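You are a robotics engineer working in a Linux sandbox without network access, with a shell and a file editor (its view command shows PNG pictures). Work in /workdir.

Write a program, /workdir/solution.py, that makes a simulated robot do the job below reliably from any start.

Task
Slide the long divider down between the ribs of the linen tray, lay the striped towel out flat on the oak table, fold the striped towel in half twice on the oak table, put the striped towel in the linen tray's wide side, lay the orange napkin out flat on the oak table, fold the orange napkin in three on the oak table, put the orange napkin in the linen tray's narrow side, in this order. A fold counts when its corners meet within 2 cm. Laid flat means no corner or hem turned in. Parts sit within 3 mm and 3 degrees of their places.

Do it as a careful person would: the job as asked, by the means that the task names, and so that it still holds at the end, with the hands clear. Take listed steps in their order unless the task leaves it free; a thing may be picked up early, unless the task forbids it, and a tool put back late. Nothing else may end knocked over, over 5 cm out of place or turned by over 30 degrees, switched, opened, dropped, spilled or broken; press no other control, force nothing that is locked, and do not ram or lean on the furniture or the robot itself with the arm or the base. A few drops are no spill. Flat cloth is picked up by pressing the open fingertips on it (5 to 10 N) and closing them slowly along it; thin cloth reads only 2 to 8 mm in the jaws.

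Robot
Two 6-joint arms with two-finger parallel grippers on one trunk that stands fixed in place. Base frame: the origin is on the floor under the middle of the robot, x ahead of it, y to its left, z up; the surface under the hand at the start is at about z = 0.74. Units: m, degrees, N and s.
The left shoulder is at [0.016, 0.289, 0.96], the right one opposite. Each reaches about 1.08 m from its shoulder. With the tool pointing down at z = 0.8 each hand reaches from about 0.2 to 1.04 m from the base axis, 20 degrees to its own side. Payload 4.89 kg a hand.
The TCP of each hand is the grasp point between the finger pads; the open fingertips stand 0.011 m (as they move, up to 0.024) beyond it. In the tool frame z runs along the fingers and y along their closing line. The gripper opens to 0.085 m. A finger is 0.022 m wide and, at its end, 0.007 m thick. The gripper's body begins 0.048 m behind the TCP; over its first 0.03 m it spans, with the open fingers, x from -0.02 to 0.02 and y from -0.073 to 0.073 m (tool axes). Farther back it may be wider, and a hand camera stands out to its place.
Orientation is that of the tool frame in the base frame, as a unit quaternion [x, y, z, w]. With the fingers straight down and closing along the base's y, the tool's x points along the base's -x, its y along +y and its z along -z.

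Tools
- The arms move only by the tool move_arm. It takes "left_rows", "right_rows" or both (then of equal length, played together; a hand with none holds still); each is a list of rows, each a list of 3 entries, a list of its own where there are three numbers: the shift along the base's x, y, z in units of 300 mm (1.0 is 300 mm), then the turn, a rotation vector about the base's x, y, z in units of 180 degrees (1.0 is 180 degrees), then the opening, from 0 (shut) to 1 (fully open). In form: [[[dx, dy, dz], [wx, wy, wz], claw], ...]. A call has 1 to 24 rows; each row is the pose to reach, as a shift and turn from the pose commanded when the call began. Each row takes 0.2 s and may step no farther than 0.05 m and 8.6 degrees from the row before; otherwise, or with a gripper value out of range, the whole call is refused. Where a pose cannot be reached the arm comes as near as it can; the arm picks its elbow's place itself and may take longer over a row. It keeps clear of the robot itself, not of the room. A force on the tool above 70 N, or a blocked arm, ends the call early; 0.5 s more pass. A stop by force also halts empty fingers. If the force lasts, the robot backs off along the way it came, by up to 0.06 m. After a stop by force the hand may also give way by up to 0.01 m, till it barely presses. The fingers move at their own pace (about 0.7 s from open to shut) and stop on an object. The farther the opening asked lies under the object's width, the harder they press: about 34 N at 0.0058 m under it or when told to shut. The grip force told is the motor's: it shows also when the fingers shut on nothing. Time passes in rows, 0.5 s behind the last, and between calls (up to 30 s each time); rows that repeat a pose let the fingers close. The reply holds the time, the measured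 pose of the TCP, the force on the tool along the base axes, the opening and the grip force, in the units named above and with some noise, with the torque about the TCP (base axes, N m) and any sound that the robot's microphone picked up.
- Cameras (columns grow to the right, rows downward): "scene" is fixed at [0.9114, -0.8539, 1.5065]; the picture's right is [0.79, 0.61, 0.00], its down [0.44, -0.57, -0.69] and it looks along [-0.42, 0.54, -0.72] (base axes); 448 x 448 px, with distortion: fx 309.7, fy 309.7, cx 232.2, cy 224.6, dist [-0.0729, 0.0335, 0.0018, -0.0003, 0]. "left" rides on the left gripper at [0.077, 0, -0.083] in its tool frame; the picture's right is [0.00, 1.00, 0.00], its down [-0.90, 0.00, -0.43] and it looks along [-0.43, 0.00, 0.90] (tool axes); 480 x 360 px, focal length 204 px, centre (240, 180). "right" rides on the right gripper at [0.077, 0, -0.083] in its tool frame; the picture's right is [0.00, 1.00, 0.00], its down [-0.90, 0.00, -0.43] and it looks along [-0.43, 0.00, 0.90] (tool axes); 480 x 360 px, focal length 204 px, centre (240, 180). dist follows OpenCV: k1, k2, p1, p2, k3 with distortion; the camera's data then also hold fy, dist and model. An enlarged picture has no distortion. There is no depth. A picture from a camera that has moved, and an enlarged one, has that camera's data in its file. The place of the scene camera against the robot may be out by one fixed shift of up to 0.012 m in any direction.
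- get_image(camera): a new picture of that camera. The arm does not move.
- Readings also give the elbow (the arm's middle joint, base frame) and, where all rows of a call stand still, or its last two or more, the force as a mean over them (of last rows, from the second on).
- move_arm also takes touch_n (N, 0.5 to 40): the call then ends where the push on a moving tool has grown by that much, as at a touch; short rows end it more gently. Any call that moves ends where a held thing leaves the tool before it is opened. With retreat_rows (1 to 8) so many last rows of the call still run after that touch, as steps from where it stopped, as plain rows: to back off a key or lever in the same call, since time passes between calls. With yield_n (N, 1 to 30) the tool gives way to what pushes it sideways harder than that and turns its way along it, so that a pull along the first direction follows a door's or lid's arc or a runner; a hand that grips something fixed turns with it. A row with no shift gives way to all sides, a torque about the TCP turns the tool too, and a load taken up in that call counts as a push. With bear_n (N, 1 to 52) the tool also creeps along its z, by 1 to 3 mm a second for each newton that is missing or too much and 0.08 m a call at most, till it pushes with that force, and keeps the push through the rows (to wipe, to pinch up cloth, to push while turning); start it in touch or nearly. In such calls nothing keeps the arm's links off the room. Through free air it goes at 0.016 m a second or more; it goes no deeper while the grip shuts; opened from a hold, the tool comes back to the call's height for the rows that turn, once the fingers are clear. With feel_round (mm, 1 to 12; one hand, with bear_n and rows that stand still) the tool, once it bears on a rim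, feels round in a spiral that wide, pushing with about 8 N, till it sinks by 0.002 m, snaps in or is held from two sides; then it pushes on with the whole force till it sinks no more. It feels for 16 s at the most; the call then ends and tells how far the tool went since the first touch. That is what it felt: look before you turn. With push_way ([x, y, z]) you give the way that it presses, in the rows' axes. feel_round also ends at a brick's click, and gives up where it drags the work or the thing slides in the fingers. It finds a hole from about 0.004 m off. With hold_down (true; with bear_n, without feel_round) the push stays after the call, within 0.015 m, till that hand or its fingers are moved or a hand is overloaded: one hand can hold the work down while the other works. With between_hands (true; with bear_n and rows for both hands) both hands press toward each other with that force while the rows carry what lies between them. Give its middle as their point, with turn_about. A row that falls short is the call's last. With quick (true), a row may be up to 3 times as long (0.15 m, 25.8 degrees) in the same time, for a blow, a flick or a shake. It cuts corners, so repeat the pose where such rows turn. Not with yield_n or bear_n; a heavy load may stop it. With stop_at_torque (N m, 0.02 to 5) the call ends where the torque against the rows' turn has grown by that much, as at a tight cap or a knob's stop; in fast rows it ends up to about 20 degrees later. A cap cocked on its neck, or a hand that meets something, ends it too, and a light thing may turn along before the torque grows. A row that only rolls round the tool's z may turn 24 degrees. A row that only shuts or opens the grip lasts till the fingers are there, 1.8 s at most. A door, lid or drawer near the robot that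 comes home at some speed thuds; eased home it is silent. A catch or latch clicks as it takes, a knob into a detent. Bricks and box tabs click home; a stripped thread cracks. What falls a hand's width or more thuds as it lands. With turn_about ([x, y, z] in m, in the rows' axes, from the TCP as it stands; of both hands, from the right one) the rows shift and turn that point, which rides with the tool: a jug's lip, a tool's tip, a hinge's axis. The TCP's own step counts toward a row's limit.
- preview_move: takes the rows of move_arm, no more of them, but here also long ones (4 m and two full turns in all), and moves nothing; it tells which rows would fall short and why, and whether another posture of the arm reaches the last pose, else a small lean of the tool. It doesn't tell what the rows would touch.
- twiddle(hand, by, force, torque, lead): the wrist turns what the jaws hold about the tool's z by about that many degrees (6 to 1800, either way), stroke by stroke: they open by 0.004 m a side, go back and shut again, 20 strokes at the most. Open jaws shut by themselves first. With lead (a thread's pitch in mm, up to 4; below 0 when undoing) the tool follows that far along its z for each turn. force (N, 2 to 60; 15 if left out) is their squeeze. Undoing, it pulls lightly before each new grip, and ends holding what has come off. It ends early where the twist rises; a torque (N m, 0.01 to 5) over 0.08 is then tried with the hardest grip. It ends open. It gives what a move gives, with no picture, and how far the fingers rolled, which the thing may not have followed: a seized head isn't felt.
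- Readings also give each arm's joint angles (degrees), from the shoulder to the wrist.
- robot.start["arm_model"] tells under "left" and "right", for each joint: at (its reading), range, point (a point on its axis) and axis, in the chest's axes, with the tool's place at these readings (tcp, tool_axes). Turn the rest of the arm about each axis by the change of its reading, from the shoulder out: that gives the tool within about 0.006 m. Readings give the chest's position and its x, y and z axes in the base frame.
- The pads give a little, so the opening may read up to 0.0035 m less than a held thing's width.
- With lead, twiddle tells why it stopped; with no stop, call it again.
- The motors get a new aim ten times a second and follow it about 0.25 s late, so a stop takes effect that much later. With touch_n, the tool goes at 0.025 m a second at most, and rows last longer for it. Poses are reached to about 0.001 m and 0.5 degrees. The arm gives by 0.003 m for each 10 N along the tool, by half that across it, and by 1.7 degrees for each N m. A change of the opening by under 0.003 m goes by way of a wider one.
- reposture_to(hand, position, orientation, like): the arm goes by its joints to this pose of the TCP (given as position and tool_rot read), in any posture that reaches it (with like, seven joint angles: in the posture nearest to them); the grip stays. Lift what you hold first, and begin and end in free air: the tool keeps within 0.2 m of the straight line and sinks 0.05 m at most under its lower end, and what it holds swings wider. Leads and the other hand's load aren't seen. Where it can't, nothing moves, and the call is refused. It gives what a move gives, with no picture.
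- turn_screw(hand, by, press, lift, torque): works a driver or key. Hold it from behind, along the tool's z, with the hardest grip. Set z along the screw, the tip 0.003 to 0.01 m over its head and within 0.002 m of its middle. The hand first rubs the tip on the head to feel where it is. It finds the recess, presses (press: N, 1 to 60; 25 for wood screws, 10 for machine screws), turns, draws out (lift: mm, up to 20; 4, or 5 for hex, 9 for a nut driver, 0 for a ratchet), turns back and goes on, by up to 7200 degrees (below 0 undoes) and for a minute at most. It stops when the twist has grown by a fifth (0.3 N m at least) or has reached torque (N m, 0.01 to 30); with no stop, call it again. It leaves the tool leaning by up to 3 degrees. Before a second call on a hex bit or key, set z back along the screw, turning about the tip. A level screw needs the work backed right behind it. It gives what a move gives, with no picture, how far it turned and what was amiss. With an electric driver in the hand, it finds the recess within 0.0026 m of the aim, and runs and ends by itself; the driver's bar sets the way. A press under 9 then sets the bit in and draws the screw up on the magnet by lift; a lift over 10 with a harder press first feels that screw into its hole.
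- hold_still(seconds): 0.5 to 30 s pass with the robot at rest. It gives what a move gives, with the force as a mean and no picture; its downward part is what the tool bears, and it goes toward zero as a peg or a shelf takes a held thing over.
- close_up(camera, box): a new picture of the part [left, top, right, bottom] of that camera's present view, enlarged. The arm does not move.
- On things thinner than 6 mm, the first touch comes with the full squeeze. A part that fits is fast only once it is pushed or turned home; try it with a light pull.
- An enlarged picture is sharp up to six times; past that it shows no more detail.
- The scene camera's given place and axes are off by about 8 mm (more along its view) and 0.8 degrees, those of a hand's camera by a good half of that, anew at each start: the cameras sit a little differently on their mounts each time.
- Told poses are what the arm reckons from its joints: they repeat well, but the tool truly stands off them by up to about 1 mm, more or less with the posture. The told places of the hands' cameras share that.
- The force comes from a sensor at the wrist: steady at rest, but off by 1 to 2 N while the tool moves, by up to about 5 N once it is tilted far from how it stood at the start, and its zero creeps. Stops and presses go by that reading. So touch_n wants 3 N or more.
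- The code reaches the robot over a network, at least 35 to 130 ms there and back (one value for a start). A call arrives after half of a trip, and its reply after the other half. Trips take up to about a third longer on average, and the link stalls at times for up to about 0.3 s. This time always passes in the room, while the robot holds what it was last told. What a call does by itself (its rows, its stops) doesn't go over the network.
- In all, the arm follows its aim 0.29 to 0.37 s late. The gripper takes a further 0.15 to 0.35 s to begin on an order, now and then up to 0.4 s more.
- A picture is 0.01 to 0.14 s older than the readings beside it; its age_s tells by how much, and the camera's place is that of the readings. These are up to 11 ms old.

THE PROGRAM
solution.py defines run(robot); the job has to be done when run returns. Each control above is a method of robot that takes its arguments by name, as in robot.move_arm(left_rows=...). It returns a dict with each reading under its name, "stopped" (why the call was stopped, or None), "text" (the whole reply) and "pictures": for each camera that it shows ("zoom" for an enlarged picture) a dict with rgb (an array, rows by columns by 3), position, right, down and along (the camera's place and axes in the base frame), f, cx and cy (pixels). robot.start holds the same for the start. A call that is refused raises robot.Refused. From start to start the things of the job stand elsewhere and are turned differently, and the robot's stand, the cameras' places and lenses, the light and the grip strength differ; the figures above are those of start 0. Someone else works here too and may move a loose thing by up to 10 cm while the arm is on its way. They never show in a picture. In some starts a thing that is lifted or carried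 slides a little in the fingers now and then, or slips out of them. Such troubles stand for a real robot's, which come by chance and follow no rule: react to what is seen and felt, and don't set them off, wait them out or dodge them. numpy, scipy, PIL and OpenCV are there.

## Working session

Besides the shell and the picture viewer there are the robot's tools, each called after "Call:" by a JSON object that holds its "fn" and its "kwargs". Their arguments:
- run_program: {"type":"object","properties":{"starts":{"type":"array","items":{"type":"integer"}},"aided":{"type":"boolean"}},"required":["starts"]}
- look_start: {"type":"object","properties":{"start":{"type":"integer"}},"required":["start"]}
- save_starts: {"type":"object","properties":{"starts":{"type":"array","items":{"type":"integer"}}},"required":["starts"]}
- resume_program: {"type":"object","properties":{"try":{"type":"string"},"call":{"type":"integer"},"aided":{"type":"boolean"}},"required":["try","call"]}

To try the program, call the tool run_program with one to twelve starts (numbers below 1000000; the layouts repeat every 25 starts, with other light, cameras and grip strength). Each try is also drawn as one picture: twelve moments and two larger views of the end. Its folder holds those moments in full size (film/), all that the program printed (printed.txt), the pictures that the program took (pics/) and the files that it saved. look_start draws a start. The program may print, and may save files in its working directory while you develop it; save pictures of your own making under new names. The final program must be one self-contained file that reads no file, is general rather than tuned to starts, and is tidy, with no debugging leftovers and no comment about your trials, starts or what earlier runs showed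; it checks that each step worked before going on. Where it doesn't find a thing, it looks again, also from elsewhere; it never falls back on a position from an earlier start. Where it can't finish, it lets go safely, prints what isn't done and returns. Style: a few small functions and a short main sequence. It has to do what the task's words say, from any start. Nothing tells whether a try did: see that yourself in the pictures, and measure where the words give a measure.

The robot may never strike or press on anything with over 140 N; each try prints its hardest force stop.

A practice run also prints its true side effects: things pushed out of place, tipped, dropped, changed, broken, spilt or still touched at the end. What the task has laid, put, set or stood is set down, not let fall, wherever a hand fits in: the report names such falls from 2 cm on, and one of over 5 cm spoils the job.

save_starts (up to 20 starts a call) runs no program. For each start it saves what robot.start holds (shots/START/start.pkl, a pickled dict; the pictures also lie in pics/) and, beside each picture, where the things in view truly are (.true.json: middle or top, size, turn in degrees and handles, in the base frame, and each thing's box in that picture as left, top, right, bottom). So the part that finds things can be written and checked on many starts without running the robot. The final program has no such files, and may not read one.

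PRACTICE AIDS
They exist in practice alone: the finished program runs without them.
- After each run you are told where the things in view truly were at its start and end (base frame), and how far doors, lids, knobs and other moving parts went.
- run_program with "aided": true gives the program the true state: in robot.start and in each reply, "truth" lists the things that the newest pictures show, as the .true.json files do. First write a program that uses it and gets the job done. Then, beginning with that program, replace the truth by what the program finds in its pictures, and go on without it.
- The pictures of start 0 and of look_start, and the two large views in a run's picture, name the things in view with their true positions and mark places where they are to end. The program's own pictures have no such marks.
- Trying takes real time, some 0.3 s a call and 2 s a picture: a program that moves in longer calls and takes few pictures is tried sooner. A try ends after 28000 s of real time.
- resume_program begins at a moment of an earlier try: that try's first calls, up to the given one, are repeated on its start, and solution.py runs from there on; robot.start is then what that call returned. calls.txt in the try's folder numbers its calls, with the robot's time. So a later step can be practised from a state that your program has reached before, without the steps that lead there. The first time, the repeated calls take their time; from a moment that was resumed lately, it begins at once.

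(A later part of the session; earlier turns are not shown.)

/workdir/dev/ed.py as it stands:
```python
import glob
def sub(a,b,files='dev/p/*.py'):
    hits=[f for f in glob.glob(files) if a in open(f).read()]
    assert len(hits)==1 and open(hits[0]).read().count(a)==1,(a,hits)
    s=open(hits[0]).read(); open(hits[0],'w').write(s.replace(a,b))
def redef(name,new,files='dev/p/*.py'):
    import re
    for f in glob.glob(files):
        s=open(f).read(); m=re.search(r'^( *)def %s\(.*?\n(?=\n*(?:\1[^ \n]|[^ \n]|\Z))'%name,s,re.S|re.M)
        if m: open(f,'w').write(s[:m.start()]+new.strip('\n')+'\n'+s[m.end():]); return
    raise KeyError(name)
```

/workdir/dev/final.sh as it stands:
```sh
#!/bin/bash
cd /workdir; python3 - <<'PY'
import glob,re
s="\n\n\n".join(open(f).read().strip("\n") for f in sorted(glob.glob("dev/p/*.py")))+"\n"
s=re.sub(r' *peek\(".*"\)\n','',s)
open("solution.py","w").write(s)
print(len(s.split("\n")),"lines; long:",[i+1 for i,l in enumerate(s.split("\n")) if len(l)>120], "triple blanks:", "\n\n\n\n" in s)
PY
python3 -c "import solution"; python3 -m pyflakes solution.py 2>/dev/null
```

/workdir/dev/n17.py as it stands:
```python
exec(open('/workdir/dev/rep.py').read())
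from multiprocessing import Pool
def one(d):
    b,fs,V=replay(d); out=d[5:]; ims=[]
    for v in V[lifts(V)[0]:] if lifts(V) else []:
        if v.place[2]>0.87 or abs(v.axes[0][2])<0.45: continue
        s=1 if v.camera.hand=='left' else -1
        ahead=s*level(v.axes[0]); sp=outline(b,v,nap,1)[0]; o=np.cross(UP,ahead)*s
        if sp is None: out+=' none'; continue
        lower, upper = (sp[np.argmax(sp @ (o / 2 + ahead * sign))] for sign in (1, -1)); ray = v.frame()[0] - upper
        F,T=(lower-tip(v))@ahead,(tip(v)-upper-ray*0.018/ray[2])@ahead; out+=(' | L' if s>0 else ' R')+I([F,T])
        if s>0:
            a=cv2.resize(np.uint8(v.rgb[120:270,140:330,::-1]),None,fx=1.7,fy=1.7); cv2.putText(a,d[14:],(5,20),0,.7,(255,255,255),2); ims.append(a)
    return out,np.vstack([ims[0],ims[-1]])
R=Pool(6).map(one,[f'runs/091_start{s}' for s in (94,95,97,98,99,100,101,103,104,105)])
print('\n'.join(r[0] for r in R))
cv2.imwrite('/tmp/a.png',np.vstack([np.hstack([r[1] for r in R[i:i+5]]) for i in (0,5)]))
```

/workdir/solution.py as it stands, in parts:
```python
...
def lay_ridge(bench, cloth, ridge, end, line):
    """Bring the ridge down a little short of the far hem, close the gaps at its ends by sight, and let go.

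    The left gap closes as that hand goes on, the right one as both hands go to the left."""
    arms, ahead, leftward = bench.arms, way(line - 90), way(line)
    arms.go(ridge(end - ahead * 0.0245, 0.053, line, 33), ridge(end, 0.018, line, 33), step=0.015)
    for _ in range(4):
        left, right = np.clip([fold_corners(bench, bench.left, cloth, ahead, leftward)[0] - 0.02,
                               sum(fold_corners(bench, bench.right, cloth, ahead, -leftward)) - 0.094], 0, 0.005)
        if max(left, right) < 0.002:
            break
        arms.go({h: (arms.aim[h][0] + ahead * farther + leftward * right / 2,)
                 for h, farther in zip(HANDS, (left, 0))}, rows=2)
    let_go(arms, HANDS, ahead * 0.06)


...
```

View /tmp/f3.png

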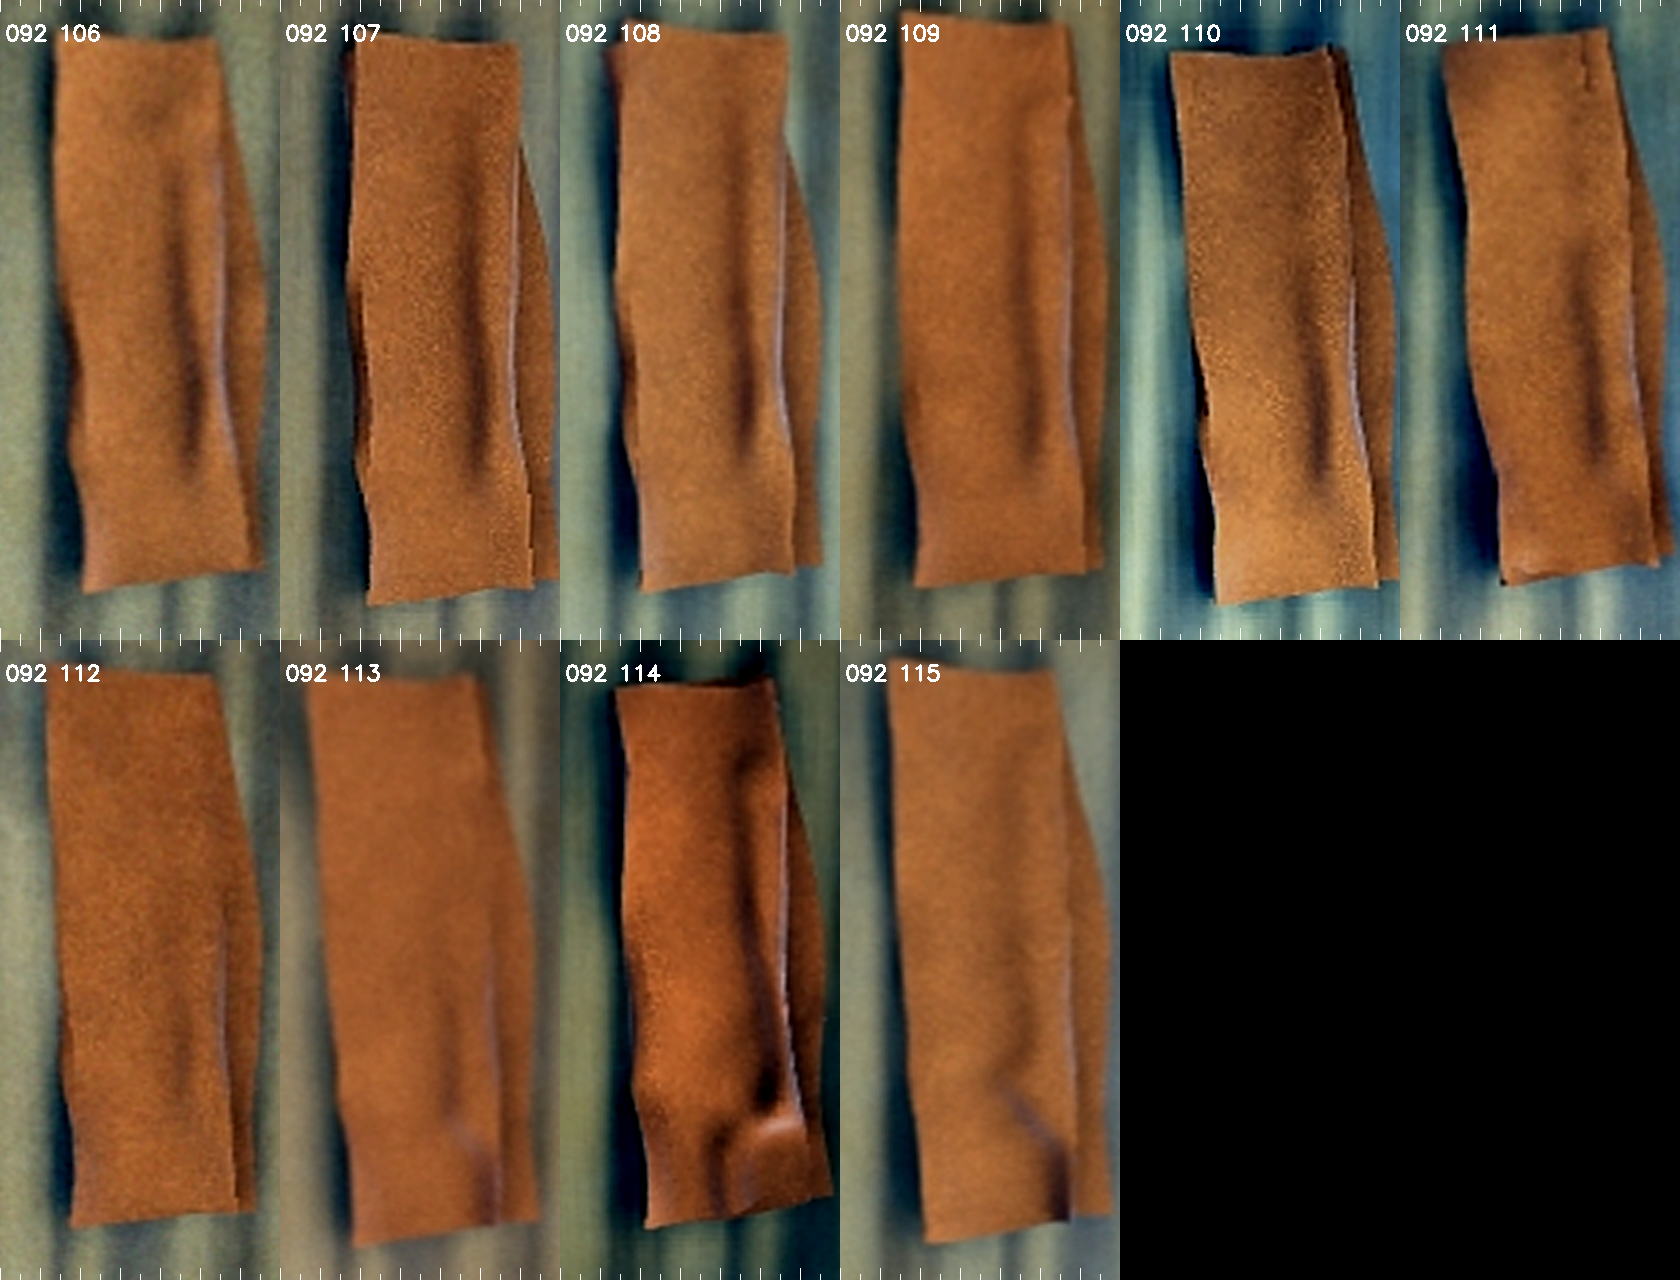

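View /tmp/end.png

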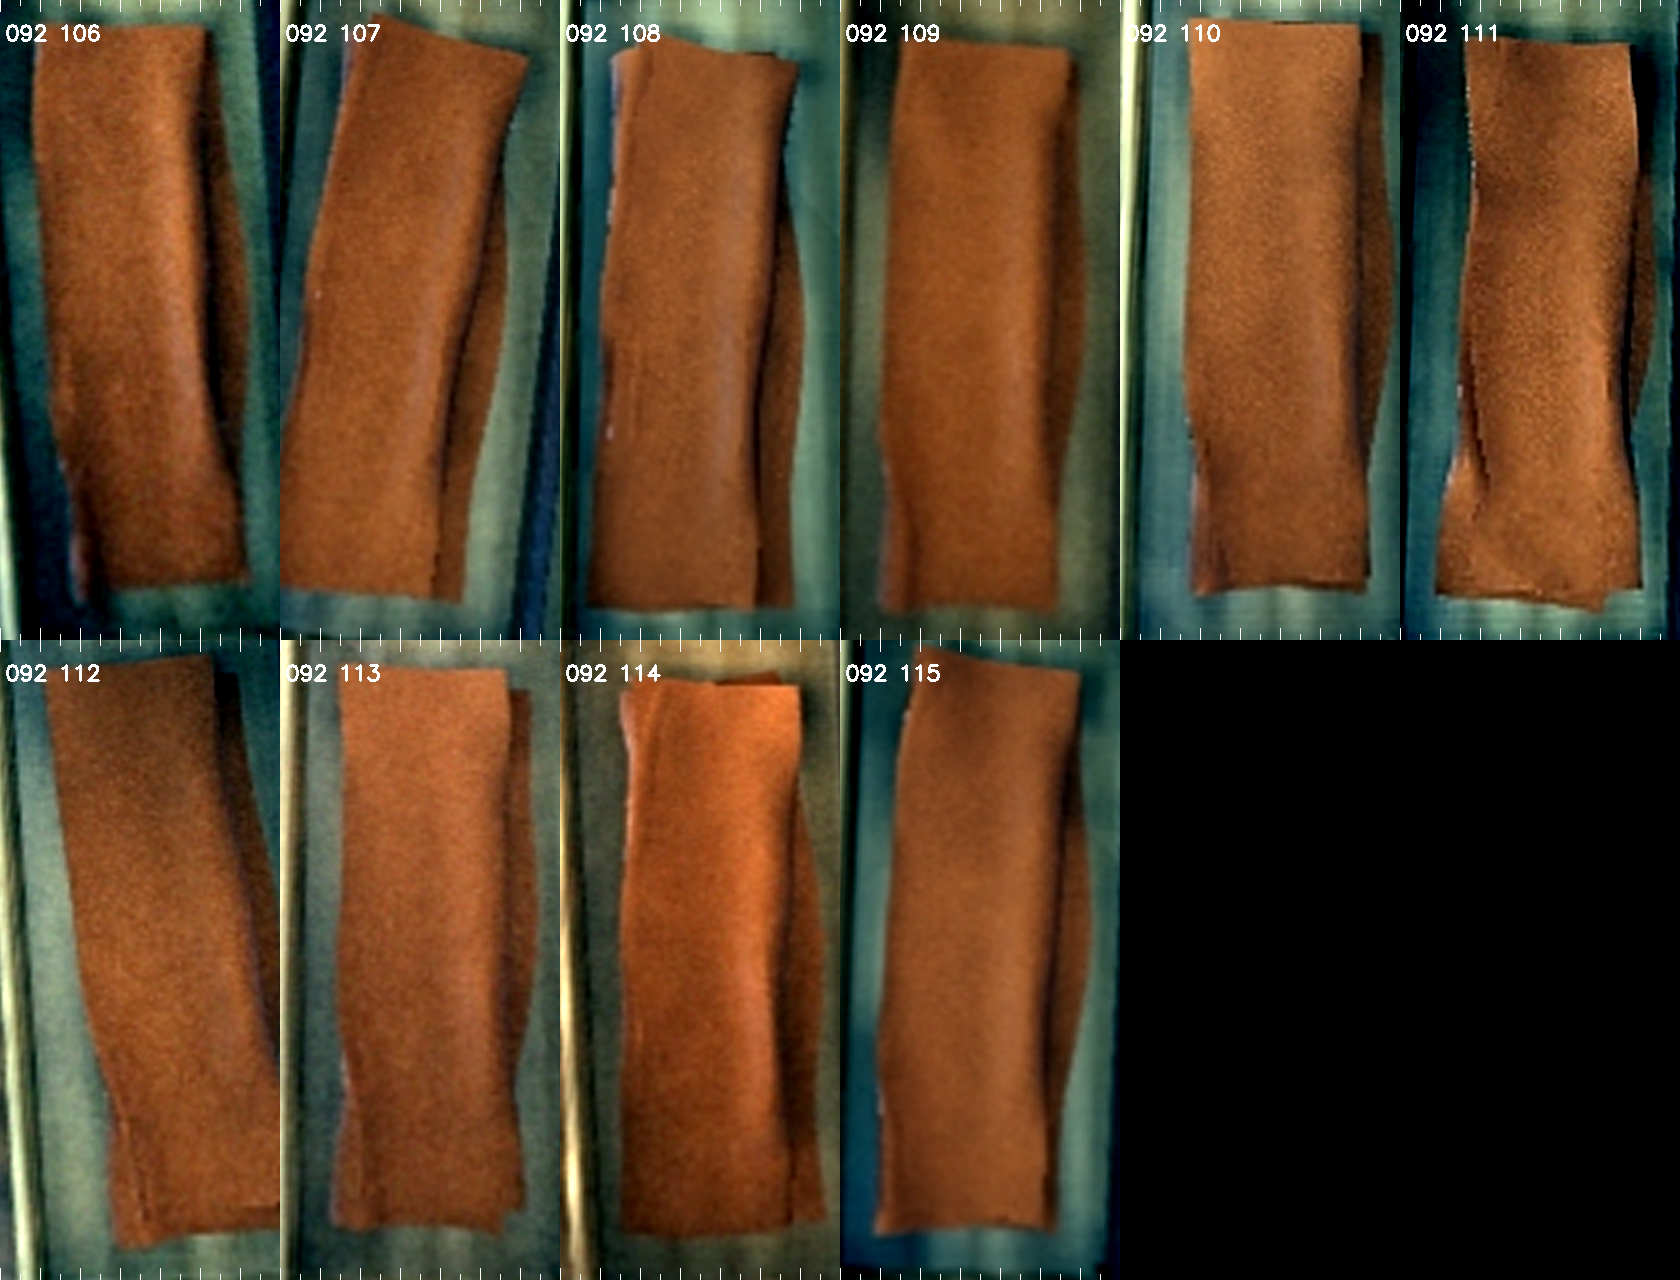

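```bash
cd /workdir && sed -e "s/runs\/091_start{s}' for s in (94,95,97,98,99,100,101,103,104,105)/runs\/092_start{s}' for s in range(106,116)/" -e 's/Pool(6)/Pool(3)/' dev/n17.py > /tmp/n17.py && OMP_NUM_THREADS=1 timeout 100 python3 /tmp/n17.py; python3 - <<'PY'
import cv2,numpy as np
f=cv2.imread('/tmp/f3.png'); e=cv2.imread('/tmp/end.png')
def crop(im,s,end,name):
    i=s-106; y=(i//6)*640+(0 if end==0 else 520); x=(i%6)*280
    a=cv2.resize(im[y:y+120,x:x+280],None,fx=2.5,fy=2.5,interpolation=cv2.INTER_CUBIC)
    cv2.putText(a,f'{s} {name}',(250,150),0,.8,(255,255,255),2); return a
L=[crop(f,113,1,'table'),crop(f,115,1,'table'),crop(f,114,1,'table'),crop(e,108,0,'tray near'),crop(e,108,1,'tray far'),crop(e,111,1,'tray far'),crop(e,114,0,'tray near'),crop(e,113,1,'tray far'),crop(e,112,1,'tray far'),crop(e,107,0,'tray near'),crop(e,111,0,'tray near'),crop(e,114,1,'tray far')]
cv2.imwrite('/tmp/zz.png',np.vstack([np.hstack(L[i:i+3]) for i in range(0,12,3)]))
PY
```

```text
092_start106 | L  21   61 R  27   61
092_start107 | L  16   49 R  32   56
092_start108 | L  15   44 R  34   55
092_start109 | L  19   63 R  31   58
092_start110 | L  20   64 R  32   59
092_start111 | L  20   52 R  30   60
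092_start112 | L  24   60 R  28   61 | L  20   58 R  28   61
092_start113 | L  19   64 R  29   56
092_start114 | L  18   55 R  34   56
092_start115 | L  16   65 R  33   52
```

View /tmp/zz.png

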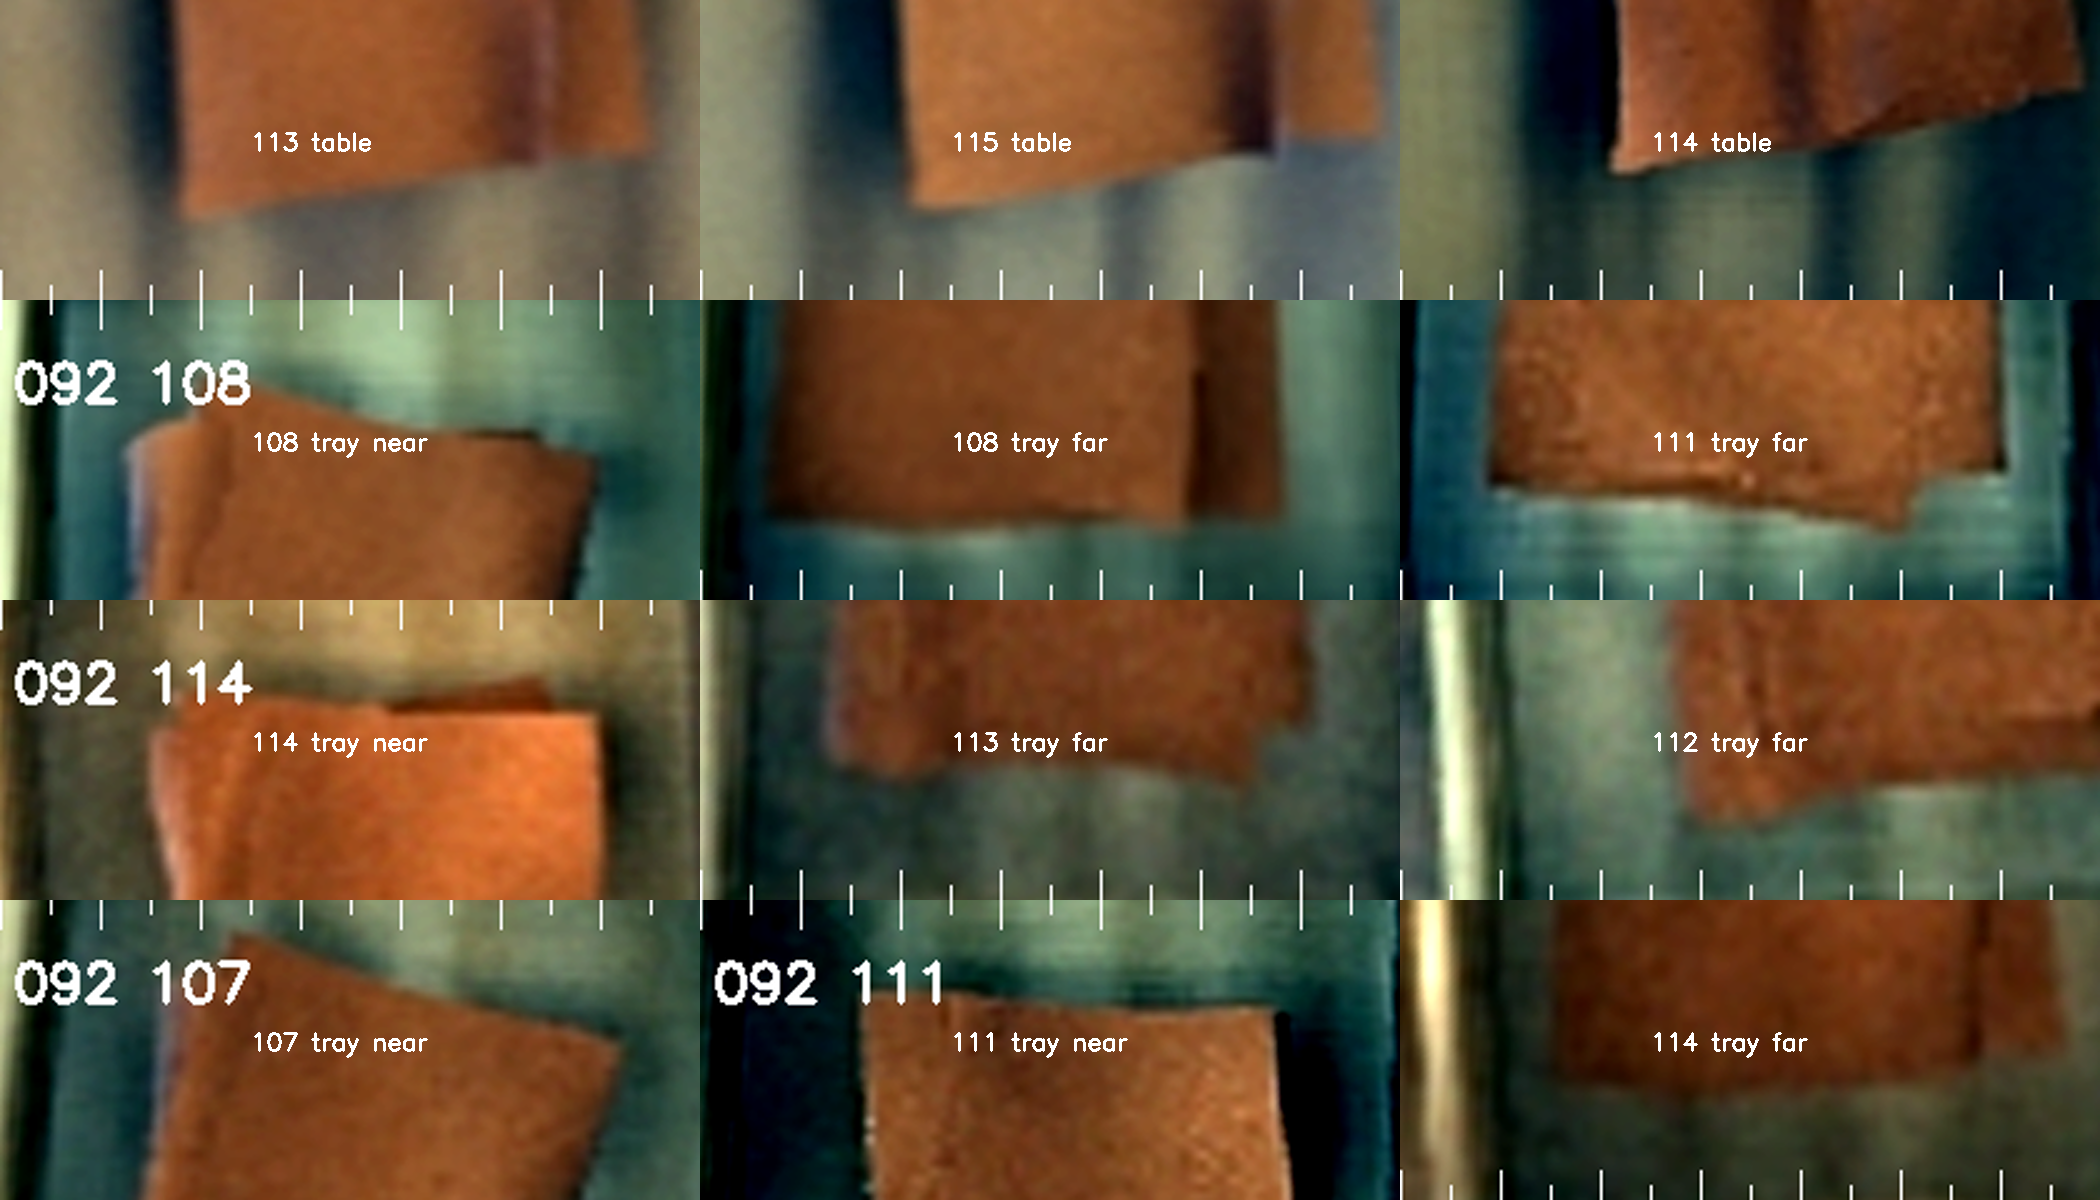

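```bash
cd /workdir && python3 - <<'PY'
exec(open('dev/ed.py').read())
sub('-leftward)) - 0.094]','-leftward)) - 0.09]')
sub('leftward)[0] - 0.02,','leftward)[0] - 0.0195,')
PY
bash dev/final.sh; cp solution.py dev/sol093.py; grep -n -i -E "peek|truth|open\(|imwrite|pickle|trial|debug|start [0-9]" solution.py; grep -n "print(" solution.py; grep -n "   # " solution.py | sed 's/.*# /# /'; head -30 solution.py
```

```text
1176 lines; long: [] triple blanks: False
1146:            print(f"Trying again: {trouble}.")
1172:        print("The job is done.")
1174:        print(f"Stopped: {trouble}. Not done: {', '.join(step[0] for step in steps)}.")
# height of the table top
# from the TCP to the shut fingertips
# from the wrist to the shut fingertips
# from the shut fingertips to the camera, in tool axes
# the widest opening, and that from which cloth is pinched
# keeps the wrist off the robot's body at the table's near edge
# the push on cloth, and how far the arm gives for each newton
# the flat top, and the edge round it
# height of the seated divider's middle above the table
# radius of the wooden edges
# across the tray, from its middle
# the middle and the width of each
# Fingers that merely come off a cloth are reported as a loss too; go on from the row reached.
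# how far it is shifted and turned from its told place
# how far its arm's reckoning is from the left arm's
# the log colour that it gives the table
# the ways a box may move in a fit
# x of the table's near edge, y of its left end
# a wide search may catch a wrong edge
# at the divider's height, seen against the table
# following it would put a finger on the table
# the spacing of the spots that make up a cloth's outline
# what it covered when last seen
# that corner rests on the round of the crease
# draws the ridge out again
# an end that droops over the edge looks shorter than it is
# feel for the table's edge
# lifting draws the far hem along
# shares an error between the two creases
"""Fit the divider into the linen tray, then flatten, fold and stow the towel and the napkin."""
from contextlib import suppress
from dataclasses import dataclass, replace
from itertools import product

import cv2
import numpy as np
from scipy.ndimage import gaussian_filter1d
from scipy.spatial.transform import Rotation as Rot

X, Y, UP = np.eye(3)
HANDS = ("left", "right")
SHOULDER = {"left": np.array([0.06, 0.42, 0.96]), "right": np.array([0.06, -0.42, 0.96])}
TABLE = 0.74                            # height of the table top
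TIP = 0.024                             # from the TCP to the shut fingertips
WRIST = 0.266                           # from the wrist to the shut fingertips
CAMERA = np.array([0.077, 0, -0.107])   # from the shut fingertips to the camera, in tool axes
OPEN, PINCH = 0.085, 0.046              # the widest opening, and that from which cloth is pinched
LEAN = -17                              # keeps the wrist off the robot's body at the table's near edge
PRESS, GIVE = 8.0, 0.0003               # the push on cloth, and how far the arm gives for each newton

TABLE_SIZE, MOULDING = np.array([0.78, 1.2]), 0.01   # the flat top, and the edge round it
TRAY_SIZE = np.array([0.36, 0.35, 0.045])
DIVIDER_SIZE = np.array([0.344, 0.008, 0.05])
SEAT = 0.03                             # height of the seated divider's middle above the table
BEVEL = 0.002                           # radius of the wooden edges
SLOT = -0.03                            # across the tray, from its middle
WIDE_SIDE, NARROW_SIDE = (0.071, 0.194), (-0.101, 0.134)   # the middle and the width of each

# Weights on the logarithm of red, green and blue. HUE does not change with the light's colour.
```

Call:
{"fn": "run_program", "kwargs": {"starts": [116,117,118,119,120,121,122,123,124,127]}}

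```text
start 116: the program ran to its end; ended at 734 s after 409 calls; force stops 0; side effects: none; picture: runs/093_start116/film.png
truly, at the start (base frame, m): linen tray middle [0.608, 0.237, 0.762], turned -93.0 degrees; long divider middle [0.651, 0.505, 0.777], turned 7.0 degrees; striped towel middle [0.689, -0.384, 0.745], its own corners [[0.619, -0.238, 0.741], [0.597, -0.521, 0.741], [0.799, -0.53, 0.741], [0.79, -0.245, 0.741]], 48% lying open; oak table top [0.58, 0.07, 0.74], turned -90.0 degrees; linen tray's wide side top [0.611, 0.308, 0.745], turned -93.0 degrees; orange napkin middle [0.72, -0.139, 0.744], its own corners [[0.59, -0.184, 0.741], [0.851, -0.162, 0.741], [0.839, -0.035, 0.741], [0.583, -0.091, 0.741]], 52% lying open; linen tray's narrow side top [0.604, 0.136, 0.745], turned -93.0 degrees; folded yellow t-shirt middle [0.665, -0.705, 0.771], turned -89.0 degrees; folded yellow t-shirt middle [0.675, -0.701, 0.75], turned -91.0 degrees; divider stand middle [0.651, 0.505, 0.755], turned 7.0 degrees
truly, at the end (base frame, m): linen tray middle [0.609, 0.238, 0.762], turned -92.0 degrees; long divider middle [0.607, 0.208, 0.77], turned -2.0 degrees; striped towel middle [0.6, 0.308, 0.749], its own corners [[0.495, 0.376, 0.754], [0.497, 0.375, 0.749], [0.49, 0.374, 0.747], [0.494, 0.376, 0.746]], 27% lying open; oak table top [0.58, 0.07, 0.74], turned -90.0 degrees; linen tray's wide side top [0.612, 0.309, 0.745], turned -92.0 degrees; orange napkin middle [0.612, 0.131, 0.749], its own corners [[0.472, 0.1, 0.764], [0.744, 0.085, 0.755], [0.754, 0.154, 0.746], [0.478, 0.185, 0.746]], 37% lying open; linen tray's narrow side top [0.604, 0.137, 0.745], turned -92.0 degrees; teal t-shirt middle [0.389, -0.709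, 0.773], its own corners (two of the hem, then the upper outer ends) [[0.434, -0.703, 0.743], [0.393, -0.697, 0.741], [0.342, -0.637, 0.741], [0.408, -0.811, 0.741]], the middle of its top edge [0.335, -0.723, 0.747], 21% lying open; folded yellow t-shirt middle [0.665, -0.705, 0.771], turned -89.0 degrees; folded yellow t-shirt middle [0.675, -0.701, 0.75], turned -91.0 degrees
The job is done.

start 117: the program ran to its end; ended at 636 s after 370 calls; force stops 0; side effects: none; picture: runs/093_start117/film.png
truly, at the start (base frame, m): linen tray middle [0.67, 0.183, 0.762], turned -89.0 degrees; long divider middle [0.7, 0.442, 0.777], turned 4.0 degrees; striped towel middle [0.833, -0.421, 0.745], its own corners [[0.764, -0.275, 0.741], [0.741, -0.557, 0.741], [0.942, -0.567, 0.741], [0.934, -0.282, 0.741]], 48% lying open; oak table top [0.63, 0.02, 0.74], turned -90.0 degrees; linen tray's wide side top [0.669, 0.254, 0.745], turned -89.0 degrees; orange napkin middle [0.839, -0.152, 0.744], its own corners [[0.71, -0.199, 0.741], [0.969, -0.174, 0.741], [0.956, -0.045, 0.741], [0.7, -0.107, 0.741]], 53% lying open; linen tray's narrow side top [0.671, 0.082, 0.745], turned -89.0 degrees; teal t-shirt middle [0.439, -0.759, 0.773], its own corners (two of the hem, then the upper outer ends) [[0.484, -0.753, 0.743], [0.443, -0.747, 0.741], [0.392, -0.687, 0.741], [0.458, -0.861, 0.741]], the middle of its top edge [0.385, -0.773, 0.747], 21% lying open
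truly, at the end (base frame, m): linen tray middle [0.669, 0.184, 0.762], turned -89.0 degrees; long divider middle [0.67, 0.153, 0.77], turned 1.0 degrees; striped towel middle [0.654, 0.256, 0.749], its own corners [[0.544, 0.321, 0.754], [0.545, 0.32, 0.75], [0.542, 0.314, 0.747], [0.547, 0.317, 0.746]], 27% lying open; oak table top [0.63, 0.02, 0.74], turned -90.0 degrees; linen tray's wide side top [0.669, 0.255, 0.745], turned -89.0 degrees; orange napkin middle [0.68, 0.08, 0.748], its own corners [[0.539, 0.039, 0.766], [0.81, 0.049, 0.76], [0.823, 0.127, 0.746], [0.544, 0.124, 0.746]], 38% lying open; linen tray's narrow side top [0.671, 0.083, 0.745], turned -89.0 degrees; teal t-shirt middle [0.439, -0.759, 0.773], its own corners (two of the hem, then the upper outer ends) [[0.484, -0.753, 0.743], [0.443, -0.747, 0.741], [0.392, -0.687, 0.741], [0.458, -0.861, 0.741]], the middle of its top edge [0.385, -0.773, 0.747], 21% lying open; folded yellow t-shirt middle [0.715, -0.755, 0.771], turned -89.0 degrees; folded yellow t-shirt middle [0.725, -0.751, 0.75], turned -91.0 degrees
truly, parts that move: second window handle turns from 0 (shut) to 90 (open) degrees: 0 at the start, 0 to 0 on the way, 0 at the end
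The job is done.

start 118: the program ran to its end; ended at 982 s after 536 calls; force stops 0; side effects: none; picture: runs/093_start118/film.png
truly, at the start (base frame, m): linen tray middle [0.676, 0.292, 0.762], turned -90.0 degrees; long divider middle [0.683, 0.549, 0.777], turned 8.0 degrees; striped towel middle [0.851, -0.319, 0.745], its own corners [[0.779, -0.173, 0.741], [0.76, -0.457, 0.741], [0.961, -0.464, 0.741], [0.949, -0.178, 0.741]], 48% lying open; oak table top [0.63, 0.12, 0.74], turned -90.0 degrees; linen tray's wide side top [0.677, 0.363, 0.745], turned -90.0 degrees; orange napkin middle [0.82, -0.038, 0.744], its own corners [[0.682, -0.043, 0.741], [0.938, -0.098, 0.741], [0.964, 0.027, 0.741], [0.702, 0.047, 0.741]], 52% lying open; linen tray's narrow side top [0.675, 0.191, 0.745], turned -90.0 degrees; divider stand middle [0.683, 0.549, 0.755], turned 8.0 degrees; folded yellow t-shirt middle [0.715, -0.654, 0.771], turned -89.0 degrees; folded yellow t-shirt middle [0.725, -0.65, 0.75], turned -91.0 degrees
truly, at the end (base frame, m): linen tray middle [0.675, 0.295, 0.762], turned -90.0 degrees; long divider middle [0.676, 0.264, 0.77], turned 0.0 degrees; striped towel middle [0.67, 0.371, 0.75], its own corners [[0.561, 0.436, 0.751], [0.566, 0.434, 0.749], [0.555, 0.431, 0.747], [0.559, 0.433, 0.746]], 27% lying open; oak table top [0.63, 0.12, 0.74], turned -90.0 degrees; linen tray's wide side top [0.676, 0.366, 0.745], turned -90.0 degrees; orange napkin middle [0.686, 0.191, 0.75], its own corners [[0.536, 0.165, 0.746], [0.808, 0.133, 0.765], [0.835, 0.175, 0.756], [0.566, 0.243, 0.746]], 36% lying open; linen tray's narrow side top [0.675, 0.194, 0.745], turned -90.0 degrees; teal t-shirt middle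 [0.439, -0.659, 0.773], its own corners (two of the hem, then the upper outer ends) [[0.484, -0.653, 0.743], [0.443, -0.646, 0.741], [0.392, -0.586, 0.741], [0.458, -0.761, 0.741]], the middle of its top edge [0.385, -0.673, 0.747], 21% lying open; folded yellow t-shirt middle [0.715, -0.654, 0.771], turned -89.0 degrees; folded yellow t-shirt middle [0.725, -0.65, 0.75], turned -91.0 degrees
The job is done.

start 119: the program ran to its end; ended at 662 s after 400 calls; force stops 0; side effects: none; picture: runs/093_start119/film.png
truly, at the start (base frame, m): linen tray middle [0.596, 0.283, 0.762], turned -95.0 degrees; long divider middle [0.625, 0.565, 0.777], turned 9.0 degrees; striped towel middle [0.75, -0.327, 0.745], its own corners [[0.671, -0.186, 0.741], [0.67, -0.471, 0.741], [0.872, -0.464, 0.741], [0.839, -0.18, 0.741]], 49% lying open; oak table top [0.58, 0.12, 0.74], turned -90.0 degrees; linen tray's wide side top [0.601, 0.354, 0.745], turned -95.0 degrees; orange napkin middle [0.749, -0.049, 0.744], its own corners [[0.615, -0.024, 0.741], [0.851, -0.132, 0.741], [0.905, -0.016, 0.741], [0.653, 0.06, 0.741]], 52% lying open; linen tray's narrow side top [0.588, 0.182, 0.745], turned -95.0 degrees; divider stand middle [0.625, 0.565, 0.755], turned 9.0 degrees
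truly, at the end (base frame, m): linen tray middle [0.596, 0.284, 0.762], turned -94.0 degrees; long divider middle [0.593, 0.253, 0.77], turned -4.0 degrees; striped towel middle [0.586, 0.358, 0.75], its own corners [[0.483, 0.43, 0.755], [0.484, 0.428, 0.749], [0.479, 0.429, 0.747], [0.483, 0.431, 0.746]], 27% lying open; oak table top [0.58, 0.12, 0.74], turned -90.0 degrees; linen tray's wide side top [0.601, 0.354, 0.745], turned -94.0 degrees; orange napkin middle [0.595, 0.181, 0.748], its own corners [[0.453, 0.148, 0.762], [0.724, 0.138, 0.758], [0.743, 0.207, 0.746], [0.467, 0.241, 0.746]], 39% lying open; linen tray's narrow side top [0.588, 0.183, 0.745], turned -94.0 degrees; teal t-shirt middle [0.389, -0.659, 0.773], its own corners (two of the hem, then the upper outer ends) [[0.434, -0.653, 0.743], [0.393, -0.647, 0.741], [0.342, -0.587, 0.741], [0.408, -0.761, 0.741]], the middle of its top edge [0.335, -0.673, 0.747], 21% lying open; folded yellow t-shirt middle [0.665, -0.655, 0.771], turned -89.0 degrees; folded yellow t-shirt middle [0.675, -0.651, 0.75], turned -91.0 degrees
The job is done.

start 120: the program ran to its end; ended at 673 s after 396 calls; force stops 0; side effects: none; picture: runs/093_start120/film.png
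truly, at the start (base frame, m): linen tray middle [0.618, 0.273, 0.762], turned -89.0 degrees; long divider middle [0.672, 0.551, 0.777], turned -5.0 degrees; striped towel middle [0.739, -0.319, 0.745], its own corners [[0.665, -0.174, 0.741], [0.65, -0.457, 0.741], [0.852, -0.463, 0.741], [0.837, -0.177, 0.741]], 47% lying open; oak table top [0.58, 0.12, 0.74], turned -90.0 degrees; linen tray's wide side top [0.616, 0.344, 0.745], turned -89.0 degrees; orange napkin middle [0.756, -0.055, 0.744], its own corners [[0.618, -0.064, 0.741], [0.875, -0.114, 0.741], [0.899, 0.012, 0.741], [0.636, 0.027, 0.741]], 52% lying open; linen tray's narrow side top [0.62, 0.172, 0.745], turned -89.0 degrees
truly, at the end (base frame, m): linen tray middle [0.618, 0.274, 0.762], turned -89.0 degrees; long divider middle [0.618, 0.244, 0.77], turned 1.0 degrees; striped towel middle [0.598, 0.347, 0.749], its own corners [[0.486, 0.41, 0.753], [0.486, 0.407, 0.75], [0.486, 0.403, 0.747], [0.49, 0.405, 0.746]], 28% lying open; oak table top [0.58, 0.12, 0.74], turned -90.0 degrees; linen tray's wide side top [0.616, 0.345, 0.745], turned -89.0 degrees; orange napkin middle [0.628, 0.169, 0.749], its own corners [[0.483, 0.135, 0.759], [0.756, 0.129, 0.761], [0.772, 0.206, 0.746], [0.492, 0.212, 0.746]], 38% lying open; linen tray's narrow side top [0.621, 0.173, 0.745], turned -89.0 degrees; teal t-shirt middle [0.389, -0.659, 0.773], its own corners (two of the hem, then the upper outer ends) [[0.434, -0.653, 0.743], [0.393, -0.647, 0.741], [0.342, -0.587, 0.741], [0.408, -0.761, 0.741]], the middle of its top edge [0.335, -0.673, 0.747], 21% lying open; folded yellow t-shirt middle [0.665, -0.655, 0.771], turned -89.0 degrees; folded yellow t-shirt middle [0.675, -0.651, 0.75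], turned -91.0 degrees
The job is done.

start 121: the program ran to its end; ended at 627 s after 376 calls; force stops 0; side effects: none; picture: runs/093_start121/film.png
truly, at the start (base frame, m): linen tray middle [0.677, 0.227, 0.762], turned -90.0 degrees; long divider middle [0.671, 0.492, 0.777], turned -3.0 degrees; striped towel middle [0.74, -0.377, 0.745], its own corners [[0.661, -0.235, 0.741], [0.657, -0.519, 0.741], [0.859, -0.515, 0.741], [0.832, -0.231, 0.741]], 48% lying open; oak table top [0.63, 0.07, 0.74], turned -90.0 degrees; linen tray's wide side top [0.677, 0.298, 0.745], turned -90.0 degrees; orange napkin middle [0.81, -0.075, 0.748], its own corners [[0.675, -0.105, 0.741], [0.93, -0.132, 0.741], [0.947, -0.003, 0.741], [0.684, -0.007, 0.741]], 45% lying open; linen tray's narrow side top [0.678, 0.126, 0.745], turned -90.0 degrees; divider stand middle [0.671, 0.492, 0.755], turned -3.0 degrees
truly, at the end (base frame, m): linen tray middle [0.677, 0.229, 0.762], turned -90.0 degrees; long divider middle [0.677, 0.199, 0.77], turned 0.0 degrees; striped towel middle [0.662, 0.299, 0.749], its own corners [[0.556, 0.361, 0.756], [0.557, 0.361, 0.751], [0.546, 0.362, 0.747], [0.552, 0.365, 0.746]], 28% lying open; oak table top [0.63, 0.07, 0.74], turned -90.0 degrees; linen tray's wide side top [0.677, 0.3, 0.745], turned -90.0 degrees; orange napkin middle [0.685, 0.128, 0.748], its own corners [[0.546, 0.084, 0.761], [0.815, 0.094, 0.76], [0.829, 0.171, 0.746], [0.551, 0.174, 0.746]], 38% lying open; linen tray's narrow side top [0.678, 0.128, 0.745], turned -90.0 degrees; teal t-shirt middle [0.439, -0.709, 0.773], its own corners (two of the hem, then the upper outer ends) [[0.484, -0.703, 0.743], [0.443, -0.697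, 0.741], [0.392, -0.637, 0.741], [0.458, -0.811, 0.741]], the middle of its top edge [0.385, -0.723, 0.747], 21% lying open; folded yellow t-shirt middle [0.715, -0.705, 0.771], turned -89.0 degrees; folded yellow t-shirt middle [0.725, -0.701, 0.75], turned -91.0 degrees
The job is done.

start 122: the program ran to its end; ended at 750 s after 419 calls; force stops 0; side effects: none; picture: runs/093_start122/film.png
truly, at the start (base frame, m): linen tray middle [0.605, 0.287, 0.762], turned -89.0 degrees; long divider middle [0.656, 0.569, 0.777], turned -16.0 degrees; striped towel middle [0.717, -0.331, 0.745], its own corners [[0.639, -0.19, 0.741], [0.636, -0.474, 0.741], [0.839, -0.468, 0.741], [0.805, -0.183, 0.741]], 48% lying open; oak table top [0.58, 0.12, 0.74], turned -90.0 degrees; linen tray's wide side top [0.605, 0.358, 0.745], turned -89.0 degrees; orange napkin middle [0.76, -0.059, 0.744], its own corners [[0.623, -0.048, 0.741], [0.87, -0.133, 0.741], [0.91, -0.01, 0.741], [0.652, 0.039, 0.741]], 52% lying open; linen tray's narrow side top [0.607, 0.187, 0.745], turned -89.0 degrees
truly, at the end (base frame, m): linen tray middle [0.606, 0.289, 0.762], turned -89.0 degrees; long divider middle [0.606, 0.259, 0.77], turned 1.0 degrees; striped towel middle [0.59, 0.368, 0.75], its own corners [[0.486, 0.425, 0.751], [0.492, 0.428, 0.749], [0.466, 0.424, 0.747], [0.471, 0.426, 0.746]], 28% lying open; oak table top [0.58, 0.12, 0.74], turned -90.0 degrees; linen tray's wide side top [0.604, 0.36, 0.745], turned -89.0 degrees; orange napkin middle [0.615, 0.191, 0.747], its own corners [[0.475, 0.143, 0.754], [0.749, 0.16, 0.757], [0.76, 0.231, 0.746], [0.482, 0.241, 0.746]], 40% lying open; linen tray's narrow side top [0.608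, 0.188, 0.745], turned -89.0 degrees; teal t-shirt middle [0.389, -0.659, 0.773], its own corners (two of the hem, then the upper outer ends) [[0.434, -0.653, 0.743], [0.393, -0.647, 0.741], [0.342, -0.587, 0.741], [0.408, -0.761, 0.741]], the middle of its top edge [0.335, -0.673, 0.747], 21% lying open; folded yellow t-shirt middle [0.665, -0.655, 0.771], turned -89.0 degrees; folded yellow t-shirt middle [0.675, -0.651, 0.75], turned -91.0 degrees
The job is done.

start 123: the program ran to its end; ended at 678 s after 390 calls; force stops 0; side effects: none; picture: runs/093_start123/film.png
truly, at the start (base frame, m): linen tray middle [0.633, 0.339, 0.762], turned -91.0 degrees; long divider middle [0.652, 0.614, 0.777], turned 1.0 degrees; striped towel middle [0.736, -0.271, 0.745], its own corners [[0.659, -0.129, 0.741], [0.651, -0.412, 0.741], [0.853, -0.412, 0.741], [0.83, -0.127, 0.741]], 48% lying open; oak table top [0.58, 0.17, 0.74], turned -90.0 degrees; linen tray's wide side top [0.633, 0.41, 0.745], turned -91.0 degrees; orange napkin middle [0.793, -0.007, 0.744], its own corners [[0.672, -0.077, 0.742], [0.926, -0.009, 0.741], [0.893, 0.116, 0.741], [0.649, 0.017, 0.741]], 53% lying open; linen tray's narrow side top [0.631, 0.238, 0.745], turned -91.0 degrees; divider stand middle [0.652, 0.614, 0.755], turned 1.0 degrees
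truly, at the end (base frame, m): linen tray middle [0.633, 0.339, 0.762], turned -91.0 degrees; long divider middle [0.633, 0.309, 0.77], turned -1.0 degrees; striped towel middle [0.624, 0.413, 0.75], its own corners [[0.515, 0.475, 0.752], [0.521, 0.476, 0.749], [0.508, 0.475, 0.747], [0.512, 0.476, 0.746]], 27% lying open; oak table top [0.58, 0.17, 0.74], turned -90.0 degrees; linen tray's wide side top [0.634, 0.41, 0.745], turned -91.0 degrees; orange napkin middle [0.637, 0.233, 0.748], its own corners [[0.498, 0.2, 0.769], [0.766, 0.195, 0.76], [0.781, 0.271, 0.746], [0.503, 0.283, 0.746]], 37% lying open; linen tray's narrow side top [0.632, 0.238, 0.745], turned -91.0 degrees; teal t-shirt middle [0.389, -0.609, 0.773], its own corners (two of the hem, then the upper outer ends) [[0.434, -0.603, 0.743], [0.393, -0.597, 0.741], [0.342, -0.537, 0.741], [0.408, -0.711, 0.741]], the middle of its top edge [0.335, -0.623, 0.747], 21% lying open; folded yellow t-shirt middle [0.665, -0.605, 0.771], turned -89.0 degrees; folded yellow t-shirt middle [0.675, -0.601, 0.75], turned -91.0 degrees
The job is done.

start 124: the program ran to its end; ended at 809 s after 480 calls; force stops 0; side effects: none; picture: runs/093_start124/film.png
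truly, at the start (base frame, m): linen tray middle [0.629, 0.242, 0.762], turned -88.0 degrees; long divider middle [0.648, 0.487, 0.777], turned -2.0 degrees; striped towel middle [0.743, -0.378, 0.746], its own corners [[0.683, -0.227, 0.741], [0.64, -0.508, 0.741], [0.841, -0.532, 0.741], [0.853, -0.246, 0.741]], 48% lying open; oak table top [0.58, 0.07, 0.74], turned -90.0 degrees; linen tray's wide side top [0.626, 0.313, 0.745], turned -88.0 degrees; orange napkin middle [0.79, -0.083, 0.744], its own corners [[0.654, -0.078, 0.741], [0.904, -0.151, 0.741], [0.937, -0.026, 0.741], [0.677, 0.009, 0.741]], 52% lying open; linen tray's narrow side top [0.632, 0.141, 0.745], turned -88.0 degrees
truly, at the end (base frame, m): linen tray middle [0.63, 0.242, 0.762], turned -88.0 degrees; long divider middle [0.631, 0.212, 0.77], turned 3.0 degrees; striped towel middle [0.607, 0.318, 0.75], its own corners [[0.498, 0.375, 0.754], [0.501, 0.379, 0.749], [0.486, 0.374, 0.748], [0.491, 0.374, 0.746]], 27% lying open; oak table top [0.58, 0.07, 0.74], turned -90.0 degrees; linen tray's wide side top [0.627, 0.313, 0.745], turned -88.0 degrees; orange napkin middle [0.637, 0.137, 0.749], its own corners [[0.5, 0.095, 0.766], [0.773, 0.108, 0.748], [0.78, 0.175, 0.746], [0.501, 0.177, 0.746]], 37% lying open; linen tray's narrow side top [0.635, 0.142, 0.745], turned -88.0 degrees; teal t-shirt middle [0.389, -0.709, 0.773], its own corners (two of the hem, then the upper outer ends) [[0.434, -0.703, 0.743], [0.393, -0.697, 0.741], [0.342, -0.637, 0.741], [0.408, -0.811, 0.741]], the middle of its top edge [0.335, -0.723, 0.747], 21% lying open; folded yellow t-shirt middle [0.665, -0.705, 0.771], turned -89.0 degrees; folded yellow t-shirt middle [0.675, -0.701, 0.75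], turned -91.0 degrees
The job is done.

start 127: the program ran to its end; ended at 697 s after 395 calls; force stops 0; side effects: none; picture: runs/093_start127/film.png
truly, at the start (base frame, m): linen tray middle [0.662, 0.382, 0.762], turned -88.0 degrees; long divider middle [0.684, 0.641, 0.777], turned 2.0 degrees; striped towel middle [0.83, -0.22, 0.745], its own corners [[0.747, -0.079, 0.741], [0.749, -0.364, 0.741], [0.952, -0.356, 0.741], [0.918, -0.072, 0.741]], 48% lying open; oak table top [0.63, 0.22, 0.74], turned -90.0 degrees; linen tray's wide side top [0.66, 0.453, 0.745], turned -88.0 degrees; orange napkin middle [0.849, 0.046, 0.744], its own corners [[0.712, 0.045, 0.741], [0.965, -0.018, 0.741], [0.994, 0.108, 0.741], [0.734, 0.134, 0.741]], 52% lying open; linen tray's narrow side top [0.665, 0.281, 0.745], turned -88.0 degrees
truly, at the end (base frame, m): linen tray middle [0.661, 0.384, 0.762], turned -88.0 degrees; long divider middle [0.663, 0.354, 0.77], turned 2.0 degrees; striped towel middle [0.643, 0.46, 0.749], its own corners [[0.536, 0.52, 0.758], [0.538, 0.522, 0.749], [0.524, 0.517, 0.748], [0.529, 0.518, 0.746]], 27% lying open; oak table top [0.63, 0.22, 0.74], turned -90.0 degrees; linen tray's wide side top [0.659, 0.455, 0.745], turned -88.0 degrees; orange napkin middle [0.674, 0.283, 0.749], its own corners [[0.536, 0.241, 0.768], [0.806, 0.252, 0.758], [0.817, 0.325, 0.746], [0.539, 0.326, 0.746]], 35% lying open; linen tray's narrow side top [0.665, 0.283, 0.745], turned -88.0 degrees; teal t-shirt middle [0.439, -0.559, 0.773], its own corners (two of the hem, then the upper outer ends) [[0.484, -0.553, 0.743], [0.443, -0.547, 0.741], [0.392, -0.487, 0.741], [0.458, -0.661, 0.741]], the middle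 of its top edge [0.385, -0.573, 0.747], 21% lying open; folded yellow t-shirt middle [0.715, -0.555, 0.771], turned -89.0 degrees; folded yellow t-shirt middle [0.725, -0.551, 0.75], turned -91.0 degrees
The job is done.
```

```bash
cd /workdir; timeout 30 python3 dev/top.py 093 f3; timeout 30 python3 dev/top.py 093 end
```

```text
(no output)
```

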